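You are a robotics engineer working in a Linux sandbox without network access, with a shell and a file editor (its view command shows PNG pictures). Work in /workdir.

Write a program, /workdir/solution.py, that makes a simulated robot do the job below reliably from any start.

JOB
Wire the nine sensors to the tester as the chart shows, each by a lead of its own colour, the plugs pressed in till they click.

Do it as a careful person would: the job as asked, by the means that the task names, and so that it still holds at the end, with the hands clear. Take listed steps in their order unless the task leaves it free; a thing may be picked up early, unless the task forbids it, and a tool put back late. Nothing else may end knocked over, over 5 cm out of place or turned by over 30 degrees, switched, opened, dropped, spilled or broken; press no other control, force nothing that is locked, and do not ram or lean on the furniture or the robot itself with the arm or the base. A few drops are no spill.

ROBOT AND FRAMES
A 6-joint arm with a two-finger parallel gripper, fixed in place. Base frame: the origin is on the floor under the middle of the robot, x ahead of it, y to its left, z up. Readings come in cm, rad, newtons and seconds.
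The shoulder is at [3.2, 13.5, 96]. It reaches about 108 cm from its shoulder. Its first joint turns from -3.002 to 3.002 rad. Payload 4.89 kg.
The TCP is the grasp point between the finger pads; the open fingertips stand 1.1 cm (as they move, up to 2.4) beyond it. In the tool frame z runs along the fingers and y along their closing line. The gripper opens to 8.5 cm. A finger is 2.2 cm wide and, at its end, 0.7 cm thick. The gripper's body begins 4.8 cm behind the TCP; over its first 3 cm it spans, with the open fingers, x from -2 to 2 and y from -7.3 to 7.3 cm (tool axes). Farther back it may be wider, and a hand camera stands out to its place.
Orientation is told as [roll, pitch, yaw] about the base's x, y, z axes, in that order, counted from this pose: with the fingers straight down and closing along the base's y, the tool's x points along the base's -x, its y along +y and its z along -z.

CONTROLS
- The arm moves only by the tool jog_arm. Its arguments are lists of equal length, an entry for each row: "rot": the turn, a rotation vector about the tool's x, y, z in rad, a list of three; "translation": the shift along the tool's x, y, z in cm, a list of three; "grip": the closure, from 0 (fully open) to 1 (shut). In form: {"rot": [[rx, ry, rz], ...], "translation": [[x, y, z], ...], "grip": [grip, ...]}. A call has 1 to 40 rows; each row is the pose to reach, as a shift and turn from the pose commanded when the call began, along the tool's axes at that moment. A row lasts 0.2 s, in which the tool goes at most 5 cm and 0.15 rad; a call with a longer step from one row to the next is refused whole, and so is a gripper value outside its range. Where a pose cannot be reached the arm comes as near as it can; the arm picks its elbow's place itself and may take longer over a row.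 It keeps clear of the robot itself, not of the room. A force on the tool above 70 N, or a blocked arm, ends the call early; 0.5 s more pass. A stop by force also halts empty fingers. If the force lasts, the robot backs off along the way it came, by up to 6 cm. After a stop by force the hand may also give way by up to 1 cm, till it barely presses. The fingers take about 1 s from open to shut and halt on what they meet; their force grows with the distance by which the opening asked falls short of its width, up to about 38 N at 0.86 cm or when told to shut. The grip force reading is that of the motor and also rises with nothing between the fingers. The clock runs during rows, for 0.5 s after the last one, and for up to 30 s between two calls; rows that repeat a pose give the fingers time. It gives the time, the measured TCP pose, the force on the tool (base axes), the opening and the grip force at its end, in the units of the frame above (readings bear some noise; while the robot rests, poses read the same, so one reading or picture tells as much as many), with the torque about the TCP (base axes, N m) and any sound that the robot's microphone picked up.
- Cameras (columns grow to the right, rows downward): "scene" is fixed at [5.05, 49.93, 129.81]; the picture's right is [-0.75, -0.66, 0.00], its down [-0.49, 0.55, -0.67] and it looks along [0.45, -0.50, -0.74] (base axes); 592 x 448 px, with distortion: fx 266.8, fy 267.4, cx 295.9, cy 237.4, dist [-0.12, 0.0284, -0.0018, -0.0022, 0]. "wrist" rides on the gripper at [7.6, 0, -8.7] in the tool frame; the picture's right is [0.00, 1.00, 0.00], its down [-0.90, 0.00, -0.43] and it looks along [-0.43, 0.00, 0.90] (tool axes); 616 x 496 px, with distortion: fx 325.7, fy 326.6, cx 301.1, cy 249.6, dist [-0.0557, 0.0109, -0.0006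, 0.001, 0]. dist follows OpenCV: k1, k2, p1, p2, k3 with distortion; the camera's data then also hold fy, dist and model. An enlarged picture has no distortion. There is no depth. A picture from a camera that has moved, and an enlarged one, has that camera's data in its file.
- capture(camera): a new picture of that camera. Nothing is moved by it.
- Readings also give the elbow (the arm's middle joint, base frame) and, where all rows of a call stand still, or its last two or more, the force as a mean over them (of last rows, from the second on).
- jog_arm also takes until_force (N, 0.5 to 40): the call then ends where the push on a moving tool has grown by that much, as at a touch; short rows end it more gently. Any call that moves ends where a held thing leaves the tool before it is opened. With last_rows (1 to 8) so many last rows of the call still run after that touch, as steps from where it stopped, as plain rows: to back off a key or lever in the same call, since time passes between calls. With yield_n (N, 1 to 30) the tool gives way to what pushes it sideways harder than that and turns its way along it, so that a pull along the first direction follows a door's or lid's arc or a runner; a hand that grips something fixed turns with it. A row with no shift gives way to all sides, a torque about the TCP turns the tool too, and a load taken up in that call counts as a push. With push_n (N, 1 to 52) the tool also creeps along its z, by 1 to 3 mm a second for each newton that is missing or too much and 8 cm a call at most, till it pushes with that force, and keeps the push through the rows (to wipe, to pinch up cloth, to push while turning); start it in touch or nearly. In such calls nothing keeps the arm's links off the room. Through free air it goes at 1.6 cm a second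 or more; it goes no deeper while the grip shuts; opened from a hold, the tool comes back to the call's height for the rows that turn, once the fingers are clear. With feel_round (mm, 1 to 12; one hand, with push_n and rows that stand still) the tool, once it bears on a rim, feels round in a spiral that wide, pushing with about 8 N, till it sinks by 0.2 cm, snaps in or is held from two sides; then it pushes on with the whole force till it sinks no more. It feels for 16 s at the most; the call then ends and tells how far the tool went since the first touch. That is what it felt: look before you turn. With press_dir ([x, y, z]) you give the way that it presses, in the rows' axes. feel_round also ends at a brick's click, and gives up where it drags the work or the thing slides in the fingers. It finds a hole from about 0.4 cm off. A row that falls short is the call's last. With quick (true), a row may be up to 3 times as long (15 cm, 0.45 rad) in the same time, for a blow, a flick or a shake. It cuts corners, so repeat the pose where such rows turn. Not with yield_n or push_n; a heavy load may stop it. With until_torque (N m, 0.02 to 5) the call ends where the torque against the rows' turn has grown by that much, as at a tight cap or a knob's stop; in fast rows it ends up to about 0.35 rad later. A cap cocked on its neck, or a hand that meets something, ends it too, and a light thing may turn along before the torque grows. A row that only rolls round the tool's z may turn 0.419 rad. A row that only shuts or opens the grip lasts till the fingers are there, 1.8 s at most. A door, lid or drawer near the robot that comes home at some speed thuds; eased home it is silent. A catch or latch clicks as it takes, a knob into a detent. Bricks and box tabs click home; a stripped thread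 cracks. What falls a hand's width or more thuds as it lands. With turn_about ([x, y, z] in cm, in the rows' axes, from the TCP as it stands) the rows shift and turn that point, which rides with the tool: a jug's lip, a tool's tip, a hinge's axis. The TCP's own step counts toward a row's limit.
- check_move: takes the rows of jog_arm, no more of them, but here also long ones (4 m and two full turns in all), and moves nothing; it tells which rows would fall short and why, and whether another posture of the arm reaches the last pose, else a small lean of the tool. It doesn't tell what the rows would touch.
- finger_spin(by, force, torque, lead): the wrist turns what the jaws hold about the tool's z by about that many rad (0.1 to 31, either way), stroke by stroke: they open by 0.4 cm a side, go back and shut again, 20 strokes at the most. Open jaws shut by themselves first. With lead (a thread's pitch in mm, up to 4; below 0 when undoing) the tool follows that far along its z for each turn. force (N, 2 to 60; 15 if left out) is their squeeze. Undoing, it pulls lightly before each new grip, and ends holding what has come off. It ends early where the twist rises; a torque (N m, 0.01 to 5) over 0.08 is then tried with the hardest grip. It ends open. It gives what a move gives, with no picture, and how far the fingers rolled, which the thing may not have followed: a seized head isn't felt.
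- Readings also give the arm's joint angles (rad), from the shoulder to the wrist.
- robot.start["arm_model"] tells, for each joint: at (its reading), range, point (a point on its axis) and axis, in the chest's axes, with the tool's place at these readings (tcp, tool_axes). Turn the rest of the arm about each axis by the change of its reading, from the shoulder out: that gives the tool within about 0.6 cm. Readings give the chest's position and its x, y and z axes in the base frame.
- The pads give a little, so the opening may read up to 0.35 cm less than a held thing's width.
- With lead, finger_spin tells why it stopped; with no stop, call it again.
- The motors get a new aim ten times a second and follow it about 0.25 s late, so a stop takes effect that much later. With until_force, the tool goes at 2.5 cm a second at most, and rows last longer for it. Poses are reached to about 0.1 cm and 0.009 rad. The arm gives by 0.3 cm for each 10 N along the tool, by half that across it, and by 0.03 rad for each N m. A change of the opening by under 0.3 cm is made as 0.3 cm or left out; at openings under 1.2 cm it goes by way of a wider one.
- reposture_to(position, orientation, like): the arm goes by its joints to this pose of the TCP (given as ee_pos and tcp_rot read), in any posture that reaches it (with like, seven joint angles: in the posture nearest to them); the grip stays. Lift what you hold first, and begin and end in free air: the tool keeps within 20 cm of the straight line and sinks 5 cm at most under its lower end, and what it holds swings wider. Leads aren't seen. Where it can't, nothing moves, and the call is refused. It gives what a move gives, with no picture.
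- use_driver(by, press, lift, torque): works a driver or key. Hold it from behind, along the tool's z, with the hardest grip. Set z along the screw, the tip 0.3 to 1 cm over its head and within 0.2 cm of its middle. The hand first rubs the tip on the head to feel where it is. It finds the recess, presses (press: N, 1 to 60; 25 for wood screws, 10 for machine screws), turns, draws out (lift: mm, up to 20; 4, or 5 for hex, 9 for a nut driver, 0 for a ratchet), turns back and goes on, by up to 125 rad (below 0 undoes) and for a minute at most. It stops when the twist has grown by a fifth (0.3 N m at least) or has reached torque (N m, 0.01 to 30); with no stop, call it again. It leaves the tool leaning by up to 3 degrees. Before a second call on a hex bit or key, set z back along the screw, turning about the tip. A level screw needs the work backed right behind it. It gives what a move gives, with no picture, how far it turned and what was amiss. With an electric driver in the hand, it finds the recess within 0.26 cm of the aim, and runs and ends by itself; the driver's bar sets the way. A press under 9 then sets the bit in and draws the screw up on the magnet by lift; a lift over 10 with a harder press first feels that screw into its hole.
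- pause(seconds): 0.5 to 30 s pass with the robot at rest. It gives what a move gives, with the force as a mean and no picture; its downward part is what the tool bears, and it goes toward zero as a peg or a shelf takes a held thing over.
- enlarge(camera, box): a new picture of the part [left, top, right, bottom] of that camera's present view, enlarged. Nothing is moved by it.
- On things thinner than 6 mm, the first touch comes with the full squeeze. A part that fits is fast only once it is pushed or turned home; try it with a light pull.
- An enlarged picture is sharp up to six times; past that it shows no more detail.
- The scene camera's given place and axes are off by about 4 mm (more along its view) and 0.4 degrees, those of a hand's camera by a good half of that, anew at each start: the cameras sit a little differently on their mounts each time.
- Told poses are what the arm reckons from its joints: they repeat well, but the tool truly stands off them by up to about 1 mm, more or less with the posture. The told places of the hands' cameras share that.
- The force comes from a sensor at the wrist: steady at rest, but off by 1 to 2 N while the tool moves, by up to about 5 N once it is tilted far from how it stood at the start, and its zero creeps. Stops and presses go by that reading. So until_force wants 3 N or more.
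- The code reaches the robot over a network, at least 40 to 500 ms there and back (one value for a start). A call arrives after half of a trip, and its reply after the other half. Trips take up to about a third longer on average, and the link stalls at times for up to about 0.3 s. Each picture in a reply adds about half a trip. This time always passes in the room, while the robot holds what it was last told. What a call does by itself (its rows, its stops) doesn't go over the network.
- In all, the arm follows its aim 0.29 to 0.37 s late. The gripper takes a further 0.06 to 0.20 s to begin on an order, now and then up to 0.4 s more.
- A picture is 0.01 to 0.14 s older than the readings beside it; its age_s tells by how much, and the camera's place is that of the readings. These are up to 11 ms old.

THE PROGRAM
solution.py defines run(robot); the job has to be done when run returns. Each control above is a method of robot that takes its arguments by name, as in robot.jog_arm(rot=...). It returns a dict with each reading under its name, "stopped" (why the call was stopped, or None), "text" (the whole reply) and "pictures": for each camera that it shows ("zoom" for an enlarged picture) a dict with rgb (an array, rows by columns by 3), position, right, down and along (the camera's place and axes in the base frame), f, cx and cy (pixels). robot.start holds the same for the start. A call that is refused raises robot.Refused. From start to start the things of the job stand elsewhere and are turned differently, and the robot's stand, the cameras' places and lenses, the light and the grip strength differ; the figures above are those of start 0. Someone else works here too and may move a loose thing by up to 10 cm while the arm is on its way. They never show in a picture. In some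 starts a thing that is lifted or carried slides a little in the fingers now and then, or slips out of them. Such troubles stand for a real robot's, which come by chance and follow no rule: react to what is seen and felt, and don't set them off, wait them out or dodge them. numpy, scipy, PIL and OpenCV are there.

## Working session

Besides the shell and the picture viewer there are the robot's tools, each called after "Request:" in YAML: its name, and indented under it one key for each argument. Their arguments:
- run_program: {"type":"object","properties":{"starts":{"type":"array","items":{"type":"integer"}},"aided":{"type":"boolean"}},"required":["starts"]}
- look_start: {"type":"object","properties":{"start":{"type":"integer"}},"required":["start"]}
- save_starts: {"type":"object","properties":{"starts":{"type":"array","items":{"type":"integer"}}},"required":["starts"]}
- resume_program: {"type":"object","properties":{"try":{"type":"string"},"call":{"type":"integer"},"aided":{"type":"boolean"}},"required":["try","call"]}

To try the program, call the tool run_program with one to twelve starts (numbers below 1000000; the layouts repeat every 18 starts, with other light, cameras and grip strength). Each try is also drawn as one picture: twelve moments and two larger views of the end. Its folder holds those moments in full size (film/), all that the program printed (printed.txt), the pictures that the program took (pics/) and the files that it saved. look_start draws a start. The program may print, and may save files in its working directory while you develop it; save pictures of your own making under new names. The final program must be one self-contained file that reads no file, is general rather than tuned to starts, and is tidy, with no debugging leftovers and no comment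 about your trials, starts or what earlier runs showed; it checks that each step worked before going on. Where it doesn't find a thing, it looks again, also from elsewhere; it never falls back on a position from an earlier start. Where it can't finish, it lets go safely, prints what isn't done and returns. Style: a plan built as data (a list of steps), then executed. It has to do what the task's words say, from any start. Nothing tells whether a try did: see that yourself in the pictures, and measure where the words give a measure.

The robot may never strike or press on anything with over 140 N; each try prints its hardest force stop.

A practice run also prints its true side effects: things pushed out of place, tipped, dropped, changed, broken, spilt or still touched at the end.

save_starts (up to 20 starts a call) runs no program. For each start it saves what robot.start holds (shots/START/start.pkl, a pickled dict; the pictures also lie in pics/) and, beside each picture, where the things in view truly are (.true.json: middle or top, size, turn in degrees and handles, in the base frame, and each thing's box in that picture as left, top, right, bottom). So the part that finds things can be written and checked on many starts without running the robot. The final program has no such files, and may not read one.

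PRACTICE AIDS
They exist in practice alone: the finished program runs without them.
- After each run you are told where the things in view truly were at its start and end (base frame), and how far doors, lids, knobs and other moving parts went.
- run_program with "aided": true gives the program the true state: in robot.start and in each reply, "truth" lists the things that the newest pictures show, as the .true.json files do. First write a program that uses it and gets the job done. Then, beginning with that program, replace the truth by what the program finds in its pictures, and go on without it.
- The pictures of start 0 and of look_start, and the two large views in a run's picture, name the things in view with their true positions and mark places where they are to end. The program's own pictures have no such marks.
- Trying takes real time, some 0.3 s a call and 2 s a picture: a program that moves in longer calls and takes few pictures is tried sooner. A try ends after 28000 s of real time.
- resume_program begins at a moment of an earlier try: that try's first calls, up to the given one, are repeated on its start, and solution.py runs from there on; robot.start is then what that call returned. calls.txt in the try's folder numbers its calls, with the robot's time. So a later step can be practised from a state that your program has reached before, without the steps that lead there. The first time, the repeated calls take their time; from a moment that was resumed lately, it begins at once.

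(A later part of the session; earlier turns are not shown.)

```bash
cd /workdir && cat src/f_arm.py src/g_cell.py; sed -n 310,332p src/i_job.py
```

```text
# ---------------------------------------------------------------- the arm

class Linkage:
    """Where the arm's wrist and elbow are for a pose of the tool, in the posture that it starts in."""

    def __init__(self, reading):
        model = reading["arm_model"]
        point = np.array(model["point"]) + reading["chest position"]
        side = np.array(model["axis"][1])
        self.base = point[0]
        self.wrist_offset = (point[5] - point[0]) @ side
        self.upper_arm = np.linalg.norm(np.cross(point[3] - point[1], side))
        self.forearm = np.linalg.norm(np.cross(point[4] - point[3], side))
        self.wrist_link = abs((point[6] - point[5]) @ model["axis"][5])
        self.tool_link = abs((np.add(model["tcp"], reading["chest position"]) - point[5]) @ model["axis"][6])
        self.spin_limit = model["range"][6][1]

    def bearing(self, wrist):
        """The way the arm points when its wrist is at a place."""
        radius = np.linalg.norm((wrist - self.base)[:2])
        return yaw_of(wrist - self.base) - np.arcsin(min(self.wrist_offset / radius, 1.0))

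    def solve(self, pose):
        """Points along the wrist and forearm, or None if the pose is out of reach."""
        position, axes = pose
        wrist = position - self.tool_link * axes[:, 2]
        side = np.cross(UP, heading(self.bearing(wrist)))
        if np.linalg.norm((wrist - self.base)[:2]) < self.wrist_offset + 14 or abs(side @ axes[:, 2]) > 0.95:
            return None
        back = unit(np.cross(side, axes[:, 2]))
        bend = wrist + self.wrist_link * back
        end = bend - self.wrist_offset * side
        span = np.linalg.norm(end - self.base)
        spin = -np.arctan2(back @ axes[:, 1], back @ axes[:, 0])
        shortest = 22 if end[2] > self.base[2] else 31
        if not shortest < span < self.upper_arm + self.forearm - 1.0 or abs(spin) > self.spin_limit - 0.12:
            return None
        along = (end - self.base) / span
        share = (span ** 2 + self.upper_arm ** 2 - self.forearm ** 2) / (2 * span)
        elbow = self.base + share * along + np.sqrt(self.upper_arm ** 2 - share ** 2) * np.cross(along, side)
        if side @ axes[:, 2] < -0.8 and back @ unit(end - elbow) > -0.85:     # the hand folds against the forearm
            return None
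        return np.array([wrist, (wrist + bend) / 2, bend, (bend + end) / 2, end, (3 * end + elbow) / 4])

    def reaches(self, pose):
        return self.solve(pose) is not None

    def angles(self, pose):
        """Yaw, pitch and roll, with the yaw counted on from the arm's bearing so that it never wraps."""
        roll, pitch, yaw = Rotation.from_matrix(pose[1] @ TOOL_DOWN).as_euler("xyz")
        middle = self.bearing(pose[0] - self.tool_link * pose[1][:, 2])
        return np.array([middle + wrap(yaw - middle), pitch, roll])

    def rows(self, poses, step=4.5, swing=0.13, eased=False):
        """Poses from just after the first through the others, at most step and swing apart.

        Eased rows change their speed slowly, so that a hanging lead does not swing."""
        states = [np.concatenate([pose[0], self.angles(pose)]) for pose in poses]
        rows = states[:1]
        for start, goal in zip(states, states[1:]):
            change = np.abs(goal - start)
            angle = np.linalg.norm(change[3:]) + 0.6 * min(change[3], change[5])     # yaw and roll may add up
            count = max(np.linalg.norm(change[:3]) / step, angle / swing, 1)
            rows += list(np.linspace(start, goal, int(np.ceil(count)) + 1)[1:])
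        for span in (4, 5) if eased else ():
            padded = np.pad(rows, ((span - 1, span - 1), (0, 0)), "edge")
            rows = np.lib.stride_tricks.sliding_window_view(padded, span, axis=0).mean(-1)
        return [(row[:3], tool_axes(*row[3:])) for row in rows[1:]]


class Arm:
    """The robot's controls, in base-frame poses."""

    def __init__(self, robot):
        self.robot = robot
        self.linkage = Linkage(robot.start)
        self.mount = np.zeros(6)
        self.balance = white_balance(robot.start["pictures"]["wrist"]["rgb"])
        self.clicked = False
        self.latched = 0      # plugs that were heard to click in, less those heard to pop out
        self.note(robot.start)
        self.aim = self.pose
        self.opening = min(self.width, FULL_OPENING)

    def note(self, reading):
        self.reading = reading
        roll, pitch, yaw = reading["tcp_rot"]
        self.pose = np.array(reading["ee_pos"], float), tool_axes(yaw, pitch, roll)
        self.force = np.array(reading["ft_force"], float)
        self.width = reading["width"]
        heard = str(reading.get("heard")).replace("click", "snap")
        self.clicked |= "snap" in heard
        self.latched += heard.count("snap") - heard.count("pop")

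    def jog(self, poses, **options):
        """One call with a row for each pose. Tells whether it got to the last one."""
        position, axes = self.aim
        grip = float(np.clip(1 - self.opening / FULL_OPENING, 0, 1))
        try:
            self.note(self.robot.jog_arm(rot=[turn_between(axes, r).tolist() for _, r in poses],
                                         translation=[((p - position) @ axes).tolist() for p, _ in poses],
                                         grip=[grip] * len(poses), **options))
        except self.robot.Refused as refusal:
            raise Trouble(f"a move was refused ({refusal})") from refusal
        lag, twist = self.pose[0] - poses[-1][0], turn_between(poses[-1][1], self.pose[1])
        arrived = not self.reading["stopped"] and "out of reach" not in self.reading["text"]
        if not arrived or np.linalg.norm(lag) > 1.0 + 0.05 * np.linalg.norm(self.force):
            self.aim = self.pose
        elif np.linalg.norm(poses[-1][0] - position) > 3:
            self.aim = (poses[-1][0] + np.clip(lag / 3, -0.3, 0.3),
                        poses[-1][1] @ turn(np.clip(twist / 3, -0.008, 0.008)))
        else:
            self.aim = poses[-1]
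        return arrived

    def move(self, *goals, step=4.5, swing=0.13, eased=False, **options):
        """Go through the poses on straight lines. Tells whether it got to the last one."""
        poses = self.linkage.rows((self.aim, *goals), step, swing, eased)
        while poses:
            # Tilting shifts the force reading, so a call that stops on force may not tilt far.
            tilted = [axes[2] @ self.aim[1][2] < 0.8 and "until_force" in options for _, axes in poses[:40]]
            count = (tilted + [True]).index(True)
            if not self.jog(poses[:count], **options):
                return False
            del poses[:count]
        return True

    def set_opening(self, opening):
        self.opening = opening
        self.jog([self.aim])

    def look(self):
        return View(self.robot.capture(camera="wrist")["pictures"]["wrist"], self.mount, self.balance)

    def look_closely(self, point, size=240):
        """An enlarged wrist picture about a point."""
        start = self.robot.start
        roll, pitch, yaw = start["tcp_rot"]
        in_tool = (point - self.pose[0]) @ self.pose[1]
        middle = View(start["pictures"]["wrist"]).pixel(start["ee_pos"] + tool_axes(yaw, pitch, roll) @ in_tool)
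        half = np.array([0.5, 0.4]) * size
        middle = np.clip(middle, half, np.array(start["pictures"]["wrist"]["rgb"].shape[1::-1]) - half - 1)
        box = [int(edge) for edge in (*(middle - half), *(middle + half))]
        return View(self.robot.enlarge(camera="wrist", box=box)["pictures"]["zoom"], self.mount, self.balance)


# ---------------------------------------------------------------- what is where

CELL = 0.15            # the bench map's grain
ROW_BOX = {"sensor": np.array([[-2.5, -21.0, -7.0], [2.5, 21.0, -4.0]]),
           "tester": np.array([[-3.3, -20.0, -7.0], [3.3, 20.0, 0.0]])}
SENSOR_SECTION = np.array([[-1.3, -7.0], [1.3, 0.0]])
ARCHES_BOX = np.array([[-1.0, -20.0, 0.0], [12.0, 20.0, 14.0]])     # where the cables of wired leads may stand
LINK_RADII = np.array([5.8, 4.5, 5.8, 4.5, 5.8, 4.5])


def hand_spheres(opening):
    """The hand as spheres (x, y, z, radius) in the tool frame: its finger ends, and the rest."""
    ends, rest = [], []
    for side in (-1, 1):
        ends += [(x, side * (opening / 2 + 0.35), z, 0.35) for x in (-0.8, 0, 0.8) for z in (2.1, 1.3, 0.5)]
        ends += [(0, side * (opening / 2 + 0.7), z, 0.7) for z in (1.2, 0.3, -0.6)]
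        rest += [(0, side * y, z, r) for y, z, r in ((opening / 2 + 1.6, -2.4, 1.5), (opening / 4 + 3.6, -4.6, 1.4),
                                                     (5.4, -7.0, 1.3), (1.8, -5.5, 2.0), (2.2, -8.0, 2.0))]
        rest += [(x, side * 0.9, z, 0.6) for x, z in ((-4.95, -8.45), (-4.95, -11.5), (8.4, -8.6), (7.0, -9.3))]
        rest += [(x, side * 1.5, -10.2, 1.0) for x in (-2.5, 2.5)]
    rest += [(0, 0, -6.8, 2.0), (8.2, 0, -10, 1.6), (5.3, 0, -11.3, 1.0)]
    rest += [(0, 0, z, 3.9) for z in (-12.5, -15, -17.5, -20)]
    return np.array(ends), np.array(rest)


def box_distance(points, box):
    out = np.maximum(box[0] - points, points - box[1])
    return np.linalg.norm(np.maximum(out, 0), axis=-1) + np.minimum(out.max(-1), 0)


@dataclass
class Lead:
    """A loose lead, seen from one plug, with as much of its cable as could be followed."""
    plug: Plug
    mate: Plug | None
    cable: np.ndarray

    @property
    def curl(self):
        """From -1 to 1: whether the other end lies right or left of the way that the cable sets out."""
        end = self.mate.tail if self.mate else self.cable[-1]
        return float(np.clip((end - self.plug.tail) @ np.cross(self.plug.way, UP) / 2, -1, 1))

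    @property
    def coiled(self):
        return np.linalg.norm(self.cable - self.plug.tail, axis=1).max() < min(10.0, 0.3 * len(self.cable) - 2)

    @property
    def plugs(self):
        return [self.plug] + [self.mate] * (self.mate is not None)


class Bench:
    """The rack, the chart, the plugs that are in, and a map of the loose leads."""

    def __init__(self, linkage, rows, chart):
        self.linkage, self.rows, self.chart = linkage, rows, chart
        self.frame = rows["sensor"]
        self.seated = {}      # for each socket with a plug, the yaw of the hand that pressed it in
        self.loose = []
        self.marks = []       # (place, cost): where something did not work, or a plug was laid ready
        self.corner = np.array([-36.0, -66.0])
        back, left = np.meshgrid(np.arange(-36, 34, CELL), np.arange(-66, 66, CELL), indexing="ij")
        self.ground = self.place(back, left, 0.3)
        self.paint = np.zeros(back.shape, np.uint8)
        self.top = np.zeros(back.shape, np.uint8)

    def place(self, back, left, height):
        """The point that far behind and left of the middle sensor, and that high above the bench."""
        local = np.broadcast_arrays(back, left, height + BENCH_Z - self.frame.middle[2])
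        return self.frame.middle + np.stack(local, -1) @ self.frame.axes.T

    def socket(self, end):
        """The mouth of a socket, named by its row and its index."""
        return self.rows[end[0]].socket(end[1])

    def cells(self, points):
        index = np.round((self.frame.local(points)[..., :2] - self.corner) / CELL).astype(int)
        return tuple(np.moveaxis(np.clip(index, 0, np.array(self.top.shape) - 1), -1, 0))

    def distance(self, points):
        """From each point to the nearest thing that stands on the bench."""
        sheet = self.chart.local(points)
        gaps = [box_distance(row.local(points), ROW_BOX[kind]) for kind, row in self.rows.items()]
        back, left, height = np.moveaxis(self.frame.local(points), -1, 0)
        radius = np.hypot(back, left - PITCH * np.clip(np.round(left / PITCH), -4, 4))
        gaps += [box_distance(np.stack([radius, height], -1), SENSOR_SECTION), box_distance(sheet, CHART_BOX)]
        mouths = np.reshape([self.socket(end) for end in self.seated], (-1, 3))
        gaps += [box_distance(points[..., None, :] - mouths, np.outer([0, top], UP)).min(-1, initial=99) - half_width
                 for top, half_width in ((2.6, 0.9), (4.2, 0.4))]     # the seated plugs' bodies and boots
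        return np.min(gaps, 0)

    def clearance(self, pose, opening, fingers=True, arches=False):
        """The least gap between the robot and the bench or what stands on it; negative if out of reach."""
        links = self.linkage.solve(pose)
        if links is None:
            return -99.0
        ends, rest = hand_spheres(opening)
        spheres = np.vstack([ends, rest]) if fingers else rest
        points = np.vstack([pose[0] + spheres[:, :3] @ pose[1].T, links])
        gaps = np.minimum(self.distance(points), points[:, 2] - BENCH_Z)
        if arches and self.seated:
            gaps = np.minimum(gaps, box_distance(self.frame.local(points), ARCHES_BOX))
        return float(np.min(gaps - np.concatenate([spheres[:, 3], LINK_RADII])))

    def in_sight(self, view, points):
        """Which points on the bench a view shows steeply, and not behind the fingers, rack or chart."""
        slope = (view.position - points) / (view.position - points)[..., 2:]
        seen = above_fingers(view, points) & (np.linalg.norm(slope, axis=-1) < 1.45)
        for height in (0, 3, 6, 9, 12) if self.seated else (0, 3, 6):
            back, left, _ = np.moveaxis(self.frame.local(points + height * slope), -1, 0)
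            seen &= (back < -1.6) | (np.abs(left) > 18)
        sheet, eye = self.chart.local(points), self.chart.local(view.position)
        across = eye[0] + (sheet[..., 0] - eye[0]) * eye[2] / np.maximum(eye[2] - sheet[..., 2], 1e-3)
        return seen & ((sheet[..., 2] > 0) | (np.abs(across) > CHART_BOX[1, 0]))

    def update(self, view):
        """Replace what is known of the part of the bench that a view shows."""
        seen = self.in_sight(view, self.ground)
        pixels = view.pixel(self.ground[seen])
        green = np.zeros_like(self.top)
        green[seen] = sample(view.tint("green"), pixels) > 0.3
        known = cv2.findNonZero(self.top | cv2.morphologyEx(green, cv2.MORPH_OPEN, disc(5)))
        if known is not None:
            cv2.fillConvexPoly(self.top, cv2.convexHull(known), 1)
        red, yellow, blue = (sample(view.tint(colour), pixels) for colour in COLOURS)
        # A thin red cable blurs into the green and then looks brownish.
        self.paint[seen] = np.select([red > np.maximum(yellow - 0.4, -0.12), yellow > 0.25, blue > 0.1], [1, 2, 3])
        fresh = lying_plugs(view, self.in_sight)
        self.loose = fresh + [old for old in self.loose
                              if not self.in_sight(view, np.array([old.tip, old.tail])).all()
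                              and all(np.linalg.norm(old.centre - new.centre) > 1.2 for new in fresh)]

    def trace(self, plug):
        """Follow a loose plug's cable on the map."""
        paint = cv2.GaussianBlur(np.float32(self.paint == COLOURS.index(plug.colour) + 1), (0, 0), 1.2)
        kin = [other for other in self.loose if other.colour == plug.colour and other is not plug]
        bends = np.linspace(-0.7, 0.7, 15)
        points, yaw = [plug.tail], yaw_of(-plug.way)
        while len(points) < 2.2 * CABLE:
            for other in kin if len(points) > 1.5 * CABLE else ():
                if np.linalg.norm(other.tail - points[-1]) < 1.2:
                    return Lead(plug, other, np.array(points))
            ahead = points[-1] + np.array([np.outer([0.4, 0.8, 1.2], heading(yaw + bend)) for bend in bends])
            score = paint[self.cells(ahead)].mean(1) * (1 - 0.6 * bends ** 2)
            if score.max() < 0.08:
                break
            yaw += bends[score.argmax()]
            points.append(points[-1] + 0.5 * heading(yaw))
        beside = [other for other in kin if np.linalg.norm(other.tail - plug.tail) < 5 and other.way @ plug.way > 0.95]
        return Lead(plug, next(iter(beside), None), np.array(points))

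    def without(self, lead):
        """The map's paint with a lead taken away."""
        paint = self.paint.copy()
        for points, width in [(lead.cable, 1.3)] + [([plug.tail, plug.tip], 3.0) for plug in lead.plugs]:
            line = np.int32(self.cells(np.array(points))[::-1]).T
            cv2.polylines(paint, [line.copy()], False, 0, int(width / CELL))
        return paint

    def take(self, lead):
        self.paint = self.without(lead)
        self.loose = [plug for plug in self.loose if all(plug is not end for end in lead.plugs)]

    def mapped(self, plug):
        """Whether the map already has something of a plug's colour where it lies."""
        return self.paint[self.cells(plug.centre)] == COLOURS.index(plug.colour) + 1

    def bias(self, place):
        """A cost that steers a new attempt by what happened at a place before."""
        return sum(cost for mark, cost in self.marks if np.linalg.norm((mark - place)[:2]) < 3)

    def within_reach(self, pose):
        """The pose, drawn toward the bench's front as far as the arm needs, or else set more upright."""
        yaw, pitch, roll = self.linkage.angles(pose)
        poses = ((pose[0] - step * self.frame.axes[:, 0], axes)
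                 for axes in (pose[1], tool_axes(yaw, 0.8 * pitch, 0.8 * roll)) for step in np.arange(0, 45, 1.5))
        return next((p for p in poses if self.linkage.reaches(p)), pose)

    def room(self, paint):
        """For each cell, the distance to the nearest lead or edge."""
        return cv2.distanceTransform(np.uint8((self.top > 0) & (paint == 0)), cv2.DIST_L2, 5) * CELL

    def route(self, start, goal, opening):
        """Poses that lead from start to goal well clear of everything."""
        def free(way, arches):
            poses = self.linkage.rows([start, start, *way], 3, 0.2)
            poses = [pose for pose in poses[:-1][:4] if self.linkage.reaches(pose)] + poses[min(4, len(poses) - 1):]
            wanted = min(2.5, *(self.clearance(poses[k], opening, arches=arches) for k in (0, -1)))
            return all(self.clearance(pose, opening, arches=arches) > max(wanted, -20) - 0.15 for pose in poses)

        ways = [[goal]]
        for upright, inward, rise in itertools.product((False, True), (1.0, 0.85), (0, 5, 10, 16, 24)):
            level = max(start[0][2], goal[0][2]) + rise
            ways.append([(np.array([*(inward * pose[0][:2]), level]),
                          tool_axes(self.linkage.angles(pose)[0]) if upright else pose[1])
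                         for pose in (start, goal)] + [goal])
        for arches, way in itertools.product((True, False), ways):
            if free(way, False) and (not arches or free(way, True)):
                return way
        raise Trouble("no free way for the arm")


        if back < -3 or abs(left) > 23:
            routes.insert(0, (place if back > -11 and abs(left) > 23 else front, HANG + 5))
        for over, height in routes:
            try:
                self.feel(bench.within_reach(raised(arm.aim, 5)),
                          *(hanging_pose(bench, self.held, at, height, yaw) for at in (over, front)))
                return
            except Trouble:
                if self.held is None:
                    raise
                self.feel(raised(arm.aim, -8))
        raise Trouble("the lead is caught")

    def trail(self, touchdown, toward, height, yaw):
        """Set the hanging plug down and draw the lead out from there, coming down to a height."""
        def hanging(place, level):
            return hanging_pose(self.bench, self.held, place, level, yaw)

        self.go(hanging(touchdown, HANG + 5), eased=True)
        self.go(hanging(touchdown, HANG + 1), hanging(touchdown + (toward - touchdown) / 4, HANG - 4),
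                hanging(toward, height), step=2, eased=True)

    def under_cable(self):
```

```bash
cd /workdir && cat src/e_plugs.py
```

```text
# ---------------------------------------------------------------- plugs

CABLE_TINT = {"red": -0.02, "yellow": 0.25, "blue": 0.1}     # a thin cable blurs into the green
FINGER_ROW = 0.03      # the fingers hide the wrist picture below this slope from its axis


@dataclass
class Plug:
    """A plug's body: z points to the pin, y along the line on which fingers close on it."""
    colour: str
    centre: np.ndarray
    axes: np.ndarray
    measured: bool = False      # whether it was seen clearly between the fingers

    @property
    def way(self):
        return self.axes[:, 2]

    @property
    def tip(self):
        return self.centre + (HALF_BODY[2] + PIN) * self.way

    @property
    def tail(self):
        return self.centre - (HALF_BODY[2] + BOOT) * self.way

    @property
    def lean(self):
        """In the tool's frame: 0 if it lies across the fingers, a right angle if it points along them."""
        return float(np.arctan2(self.way[2], self.way[0]))

    @property
    def fit_to_press(self):
        """In the tool's frame: whether the hand would stay off a socket while the plug goes home in it."""
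        return 0.65 < self.lean < 1.6 and -0.6 < (PAD_CORNER - self.centre) @ self.way < HALF_BODY[2] - 0.05

    def matches(self, other):
        """Whether the two are sightings of one plug."""
        return self.colour == other.colour and np.linalg.norm([self.tip - other.tip, self.tail - other.tail]) < 1.6

    def rolled(self, angle):
        return Plug(self.colour, self.centre, self.axes @ turn(angle * UP))

    def carried(self, pose):
        """The plug, given in the tool's frame, in the base frame."""
        return Plug(self.colour, pose[0] + pose[1] @ self.centre, pose[1] @ self.axes)

    def seen_from(self, pose):
        """The plug, given in the base frame, in the tool's frame."""
        return Plug(self.colour, (self.centre - pose[0]) @ pose[1], pose[1].T @ self.axes)


def level_plug(colour, centre, way):
    """A plug with its y level."""
    side = unit(np.cross(way, UP + [1e-6, 0, 0]))
    return Plug(colour, np.asarray(centre, float), np.stack([np.cross(side, way), side, way], 1))


def plug_in_hand(colour, lean, centre=(-0.5, 0.0, 2.3)):
    """A plug between the fingers, in the tool's frame."""
    return Plug(colour, np.multiply(centre, [1, 0, 1]), turn([0, np.pi / 2 - lean, 0]))


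def seated_plug(colour, mouth):
    return level_plug(colour, mouth + HALF_BODY[2] * UP, -UP)


def above_fingers(view, points, margin=25):
    c = (points - view.position) @ view.axes
    return view.shows(points, margin) & (c[..., 1] < FINGER_ROW * c[..., 2])


def directions(dips):
    return np.array([np.cos(dip) * heading(yaw) - np.sin(dip) * UP for dip in dips
                     for yaw in np.linspace(-np.pi, np.pi, max(4, int(48 * np.cos(dip))), endpoint=False)])


def thick_places(views, colour, heights):
    """Points at these heights where every view shows something of the colour as thick as a plug."""
    places = None
    for view in views:
        depth = cv2.distanceTransform((view.tint(colour) > 0.2).astype(np.uint8), cv2.DIST_L2, 5)
        if places is None:
            pixels = np.argwhere(depth > 2.5)[:, ::-1]
            places = np.vstack([view.at_height(pixels, height) for height in heights])
        away = (places - view.position) @ view.axes[:, 2]
        places = places[view.sample(depth, places) * away / view.focal[0] > 0.5]
    grain = np.array([0.2, 0.2, 0.01])
    return np.unique(np.round(places / grain), axis=0) * grain


def likeness(view, colour, places, ways):
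    """How much a view looks like a plug at each place, pointing each way: a body, a black boot, a bare pin."""
    light, green = view.rgb.max(2), view.tint("green") > 0.25
    dark = np.clip(1.4 - 2.2 * light / (np.median(light[green]) if green.any() else 150), 0, 1)
    member = np.clip(view.tint(colour) / 0.2 - 0.5, 0, 1)
    sides = unit(np.cross(ways, (places - view.position)[:, None]))

    def probe(image, along, across):
        return view.sample(image, np.array([places[:, None] + a * ways + b * sides for a in along for b in across]))

    body = probe(member, (-1.2, -0.6, 0, 0.6, 1.2), (-0.5, 0.5)).mean(0)
    boot = probe(dark * (1 - member), (-1.8, -2.0, -2.2), (0,))
    cord = probe(member, (-2.8,), (-0.1, 0.1)).max(0)
    pin = probe(np.maximum(member, dark), (1.9, 2.3, 2.8), (-0.4, 0, 0.4)).mean(0)
    flanks = probe(np.maximum(member, dark), (-2.1,), (-0.75, 0.75)).mean(0)
    beside = probe(member, (-0.8, 0.8), (-1.1, 1.1)).mean(0)
    score = 2 * body + (boot.max(0) + boot.mean(0)) / 2 + 0.4 * cord - 0.6 * pin - 0.4 * flanks - 0.4 * beside
    return score * (body > 0.75) * (boot.max(0) > 0.3)


def spot_plugs(views, colour, places, ways):
    """The plugs at any of the places."""
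    if not len(places):
        return []
    score = np.vstack([np.mean([likeness(view, colour, some, ways) for view in views], 0)
                       for some in np.array_split(places, 1 + len(places) * len(ways) // 50000)])
    found = []
    while score.max() > 2.0:
        at, way = np.unravel_index(score.argmax(), score.shape)
        found.append(level_plug(colour, places[at], ways[way]))
        score[np.all(np.abs((places - places[at]) @ found[-1].axes) < [2.0, 1.2, 2.2], 1)] = 0
    return found


def plug_parts():
    """Points on the plug's convex parts, from the cable to the pin."""
    def rings(*profile):
        return np.vstack([radius * directions([0])[::2] + z * UP for radius, z in profile])

    ball = directions(np.radians(np.arange(-84, 90, 12)))[1::2]
    end = HALF_BODY[2]
    return {"cable": rings((0.2, -end - BOOT - 0.6), (0.2, -end - BOOT)),
            "boot": rings((0.283, -end - BOOT), (0.387, -end)),
            "body": np.copysign([0.47, 0.47, end - BODY_ROUNDING], ball) + BODY_ROUNDING * ball,
            "pin": rings((0.25, end), (0.25, end + PIN - 0.25), (0.13, end + PIN))}


PLUG_PARTS = plug_parts()


def outline(view, plug, names):
    """Points, in the plug's frame, on the visible outline of these parts, and its normals in the picture."""
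    eye = (view.position - plug.centre) @ plug.way
    points, normals, nearer = [], [], []
    depth = {name: max(eye - part[:, 2].max(), part[:, 2].min() - eye) for name, part in PLUG_PARTS.items()}
    for name in sorted(depth, key=depth.get):
        part = PLUG_PARTS[name]
        pixels = view.pixel(plug.centre + part @ plug.axes.T).astype(np.float32)
        hull = cv2.convexHull(pixels, returnPoints=False).ravel()
        if name in names:
            loop = np.append(hull, hull[0])
            sides = np.diff(pixels[loop], axis=0)
            lengths = np.append(0, np.cumsum(np.linalg.norm(sides, axis=1)))
            marks = np.arange(1.0, lengths[-1], 2.0)
            rim = np.stack([np.interp(marks, lengths, column[loop]) for column in (*part.T, *pixels.T)], 1)
            free = np.array([all(cv2.pointPolygonTest(cover, tuple(pixel), True) < -2.0 for cover in nearer)
                             for pixel in rim[:, 3:]], bool)
            points.append(rim[free, :3])
            normals.append(unit(sides[np.searchsorted(lengths, marks[free]) - 1])[:, ::-1] * [1, -1])
        nearer.append(pixels[hull])
    return np.vstack(points), np.vstack(normals)


def outline_edges(view, plug, reach, gripped=False):
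    """Outline points, their normals, and the pixels of the picture's edges within reach of them.

    A wide search finds where the body's colour ends; a narrow one the steepest change."""
    wide = reach > 0.15
    points, normals = outline(view, plug, ("body",) if wide else ("cable", "boot", "body"))
    usable = points[:, 2] > -HALF_BODY[2] - BOOT - 0.01
    if gripped:
        usable &= np.abs(points[:, 2]) > HALF_BODY[2] - BODY_ROUNDING
    points, normals = points[usable], normals[usable]
    steps = np.linspace(-1, 1, 41) * max(reach * view.scale(plug.centre), 2.0)
    base = view.pixel(plug.centre + points @ plug.axes.T)
    profile = sample(view.smooth, base[:, None] + normals[:, None] * steps[:, None])
    if wide:
        middle = (profile[:, :6].mean(1) + profile[:, -6:].mean(1)) / 2
        member = tint(profile, plug.colour) > np.clip(tint(middle, plug.colour), 0.05, 0.3)[:, None]
        edge = np.argmax(np.cumsum(2.0 * member - 1, 1), 1)
        good = member.any(1)
    else:
        blurred = ndimage.gaussian_filter1d(profile, 0.6 / (steps[1] - steps[0]), 1)
        change = np.linalg.norm(np.diff(blurred, axis=1), axis=2)
        edge = change.argmax(1)
        good = change.max(1) > 2.5 * (steps[1] - steps[0])
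    good &= (edge > 0) & (edge < len(steps) - 2)
    pixels = base + normals * (steps[edge] + (steps[1] - steps[0]) / 2)[:, None]
    return points[good], normals[good], pixels[good], len(points)


def fit_plug(views, plug, slack, reaches=(0.7, 0.4, 0.2, 0.15, 0.1), gripped=False):
    """Fit a plug to its outline in the views; also gives the share of the outline that matches.

    slack is how far the plug may be off along and about its own axes."""
    def moved(x):
        return Plug(plug.colour, plug.centre + plug.axes @ x[:3], plug.axes @ turn(x[3:]))

    def misses(x):
        body = moved(x)
        return np.concatenate([np.sum((pixels - view.pixel(body.centre + points @ body.axes.T)) * normals, 1)
                               / view.scale(plug.centre) for view, (points, normals, pixels, _) in zip(views, edges)])

    x, stiffness = np.zeros(6), np.diag(np.asarray(slack, float) ** -2)
    for reach in reaches:
        edges = [outline_edges(view, moved(x), reach, gripped) for view in views]
        for _ in range(4):
            gaps = misses(x)
            slopes = np.stack([(misses(x + 1e-4 * e) - gaps) / 1e-4 for e in np.eye(6)], 1)
            weighted = slopes.T / (1 + (gaps / (reach / 4)) ** 2) / (reach / 2) ** 2
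            x = x - np.linalg.solve(weighted @ slopes + stiffness, weighted @ gaps + stiffness @ x)
    return moved(x), np.sum(np.abs(misses(x)) < 0.6 * reaches[-1]) / max(sum(e[3] for e in edges), 1)


FLAT_SLACK = (0.02, 2.0, 2.0, 1.0, 0.01, 0.01)
LOOSE_SLACK = (2.0, 2.0, 2.0, 1.0, 1.0, 0.5)
UPRIGHT_SLACK = (0.15, 0.15, 1.0, 0.1, 0.1, 1.0)


def lying_plugs(view, in_sight):
    """The plugs that lie flat on the bench. in_sight tells which places count."""
    found = []
    green = (view.tint("green") > 0.25).astype(np.float32)
    for colour in COLOURS:
        places = thick_places([view], colour, [BENCH_Z + HALF_BODY[0]])
        on_bench = view.sample(green, places[:, None] + 2.5 * directions([0])).mean(1) > 0.2
        for plug in spot_plugs([view], colour, places[on_bench & in_sight(view, places)], directions([0])):
            plug, match = fit_plug([view], plug, FLAT_SLACK)
            found += [plug] * bool(match > 0.5)
    return found


def plugs_in_space(views, colour, heights, dips, allowed):
    """The plugs of a colour that all the views show, however they lie. allowed tells which places count."""
    places = thick_places(views, colour, heights)
    fits = []
    for plug in spot_plugs(views, colour, places[allowed(places)], directions(dips)):
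        rolled = (fit_plug(views, plug.rolled(roll), LOOSE_SLACK) for roll in (0, 0.5, -0.5))
        fits.append(max(rolled, key=lambda fit: fit[1]))
    say("  fits", [(plug.centre, round(match, 2)) for plug, match in fits])
    return [plug for plug, match in fits if match > 0.6 and allowed(plug.centre)]


def plug_up_close(view, plug):
    """A loose plug as a close view shows it, or None. The hand may have pressed it flat by its cable."""
    way = heading(yaw_of(plug.way))
    flat = level_plug(plug.colour, [*plug.centre[:2], BENCH_Z + HALF_BODY[0]], way)
    best, best_match = fit_plug([view], flat, FLAT_SLACK)
    say("  flat", best_match)
    for start in (plug, best.rolled(0.5), best.rolled(-0.5)):
        if best_match < 0.85:
            seen, match = fit_plug([view], start, LOOSE_SLACK)
            if match - 0.1 > best_match and min(seen.tip[2], seen.centre[2] - 0.4) > BENCH_Z - 0.1:
                best, best_match = seen, match - 0.1
    say("  close", best_match)
    return best if best_match > 0.62 else None


def gripped_plug(view, pose, guess, roll):
    """Where the plug sits between the fingers, in the tool's frame, or None if the view does not tell.

    Cables in front of the plug can mimic its edges, so only a much better match overrules the guess."""
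    known = plug_in_hand(guess.colour, guess.lean, guess.centre)
    _, kept = fit_plug([view], known.rolled(roll).carried(pose), (0.01, 0.1, 0.01, 0.02, 0.003, 0.01),
                       (0.1, 0.06, 0.04), gripped=True)
    best, best_match = guess if kept > 0.72 else None, np.clip(0.6 + 0.4 * kept, 0.85, 0.93)
    leans = sorted(np.arange(-0.1, 1.6, 0.2), key=lambda lean: abs(lean - guess.lean))
    starts = [known] + [plug_in_hand(guess.colour, lean) for lean in leans]
    for shift, start in itertools.product((0, -0.8, 0.8, -1.5, 1.5), starts):
        plug = Plug(guess.colour, start.centre + shift * start.way, start.axes).rolled(roll).carried(pose)
        plug, _ = fit_plug([view], plug, (0.01, 0.1, 1.0, 0.01, 0.01, 0.01), (0.5, 0.25), gripped=True)
        plug, match = fit_plug([view], plug, (9, 9, 9, 0.02, 9, 0.01), (0.15, 0.1, 0.06, 0.04), gripped=True)
        plug = plug.seen_from(pose)
        shifted = guess.measured and kept > 0.55 and np.linalg.norm(plug.centre - guess.centre) > 0.13
        if match > max(best_match, 0.97 * shifted):
            best, best_match = plug, match
        if max(best_match, kept) > 0.95:
            break
    say("  held", best and (best.centre, round(np.degrees(best.lean), 1).item()), best_match, kept)
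    return best and replace(best, measured=guess.measured or max(best_match, kept) > 0.95)


def joined(view, plug, other):
    """Whether a cable runs from one plug to the other, as far as the view can tell."""
    cable = np.uint8(view.tint(plug.colour) > CABLE_TINT[plug.colour])
    patches = cv2.connectedComponents(cv2.dilate(cable, disc(0.5 * view.scale(plug.centre))))[1]
    ends = ndimage.map_coordinates(patches, view.pixel([plug.tail, other.tail]).T[::-1], order=0)
    return ends[0] == ends[1] != 0


def stands(view, plug):
    """Whether a view clearly shows an upright plug about there."""
    body = plug.centre + list(itertools.product((-0.4, 0.4), (-0.4, 0.4), (0.3, 0.7, 1.1)))
    fits = (fit_plug([view], plug.rolled(roll), UPRIGHT_SLACK, (0.15, 0.15, 0.1)) for roll in (0, 0.5, -0.5))
    return (above_fingers(view, plug.tail, 10) and np.mean(view.sample(view.tint(plug.colour), body) > 0.2) > 0.75
            and any(match > 0.58 for _, match in fits))


def rise_of(views, seated):
    """How much higher the views show a plug than it would stand if seated; infinite if they do not show it."""
    views = [view for view in views if stands(view, seated)]
    if len(views) < 3:
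        return np.inf
    fits = []
    for rise, roll in itertools.product((0, 0.35), (0, 0.5, -0.5)):
        start = replace(seated, centre=seated.centre + rise * UP).rolled(roll)
        plug, match = fit_plug(views, start, UPRIGHT_SLACK, (0.15, 0.15, 0.1, 0.06))
        fits.append((plug.centre[2] - seated.centre[2], match))
    return max(fits, key=lambda fit: fit[1] - 0.2 * fit[0])[0]
```

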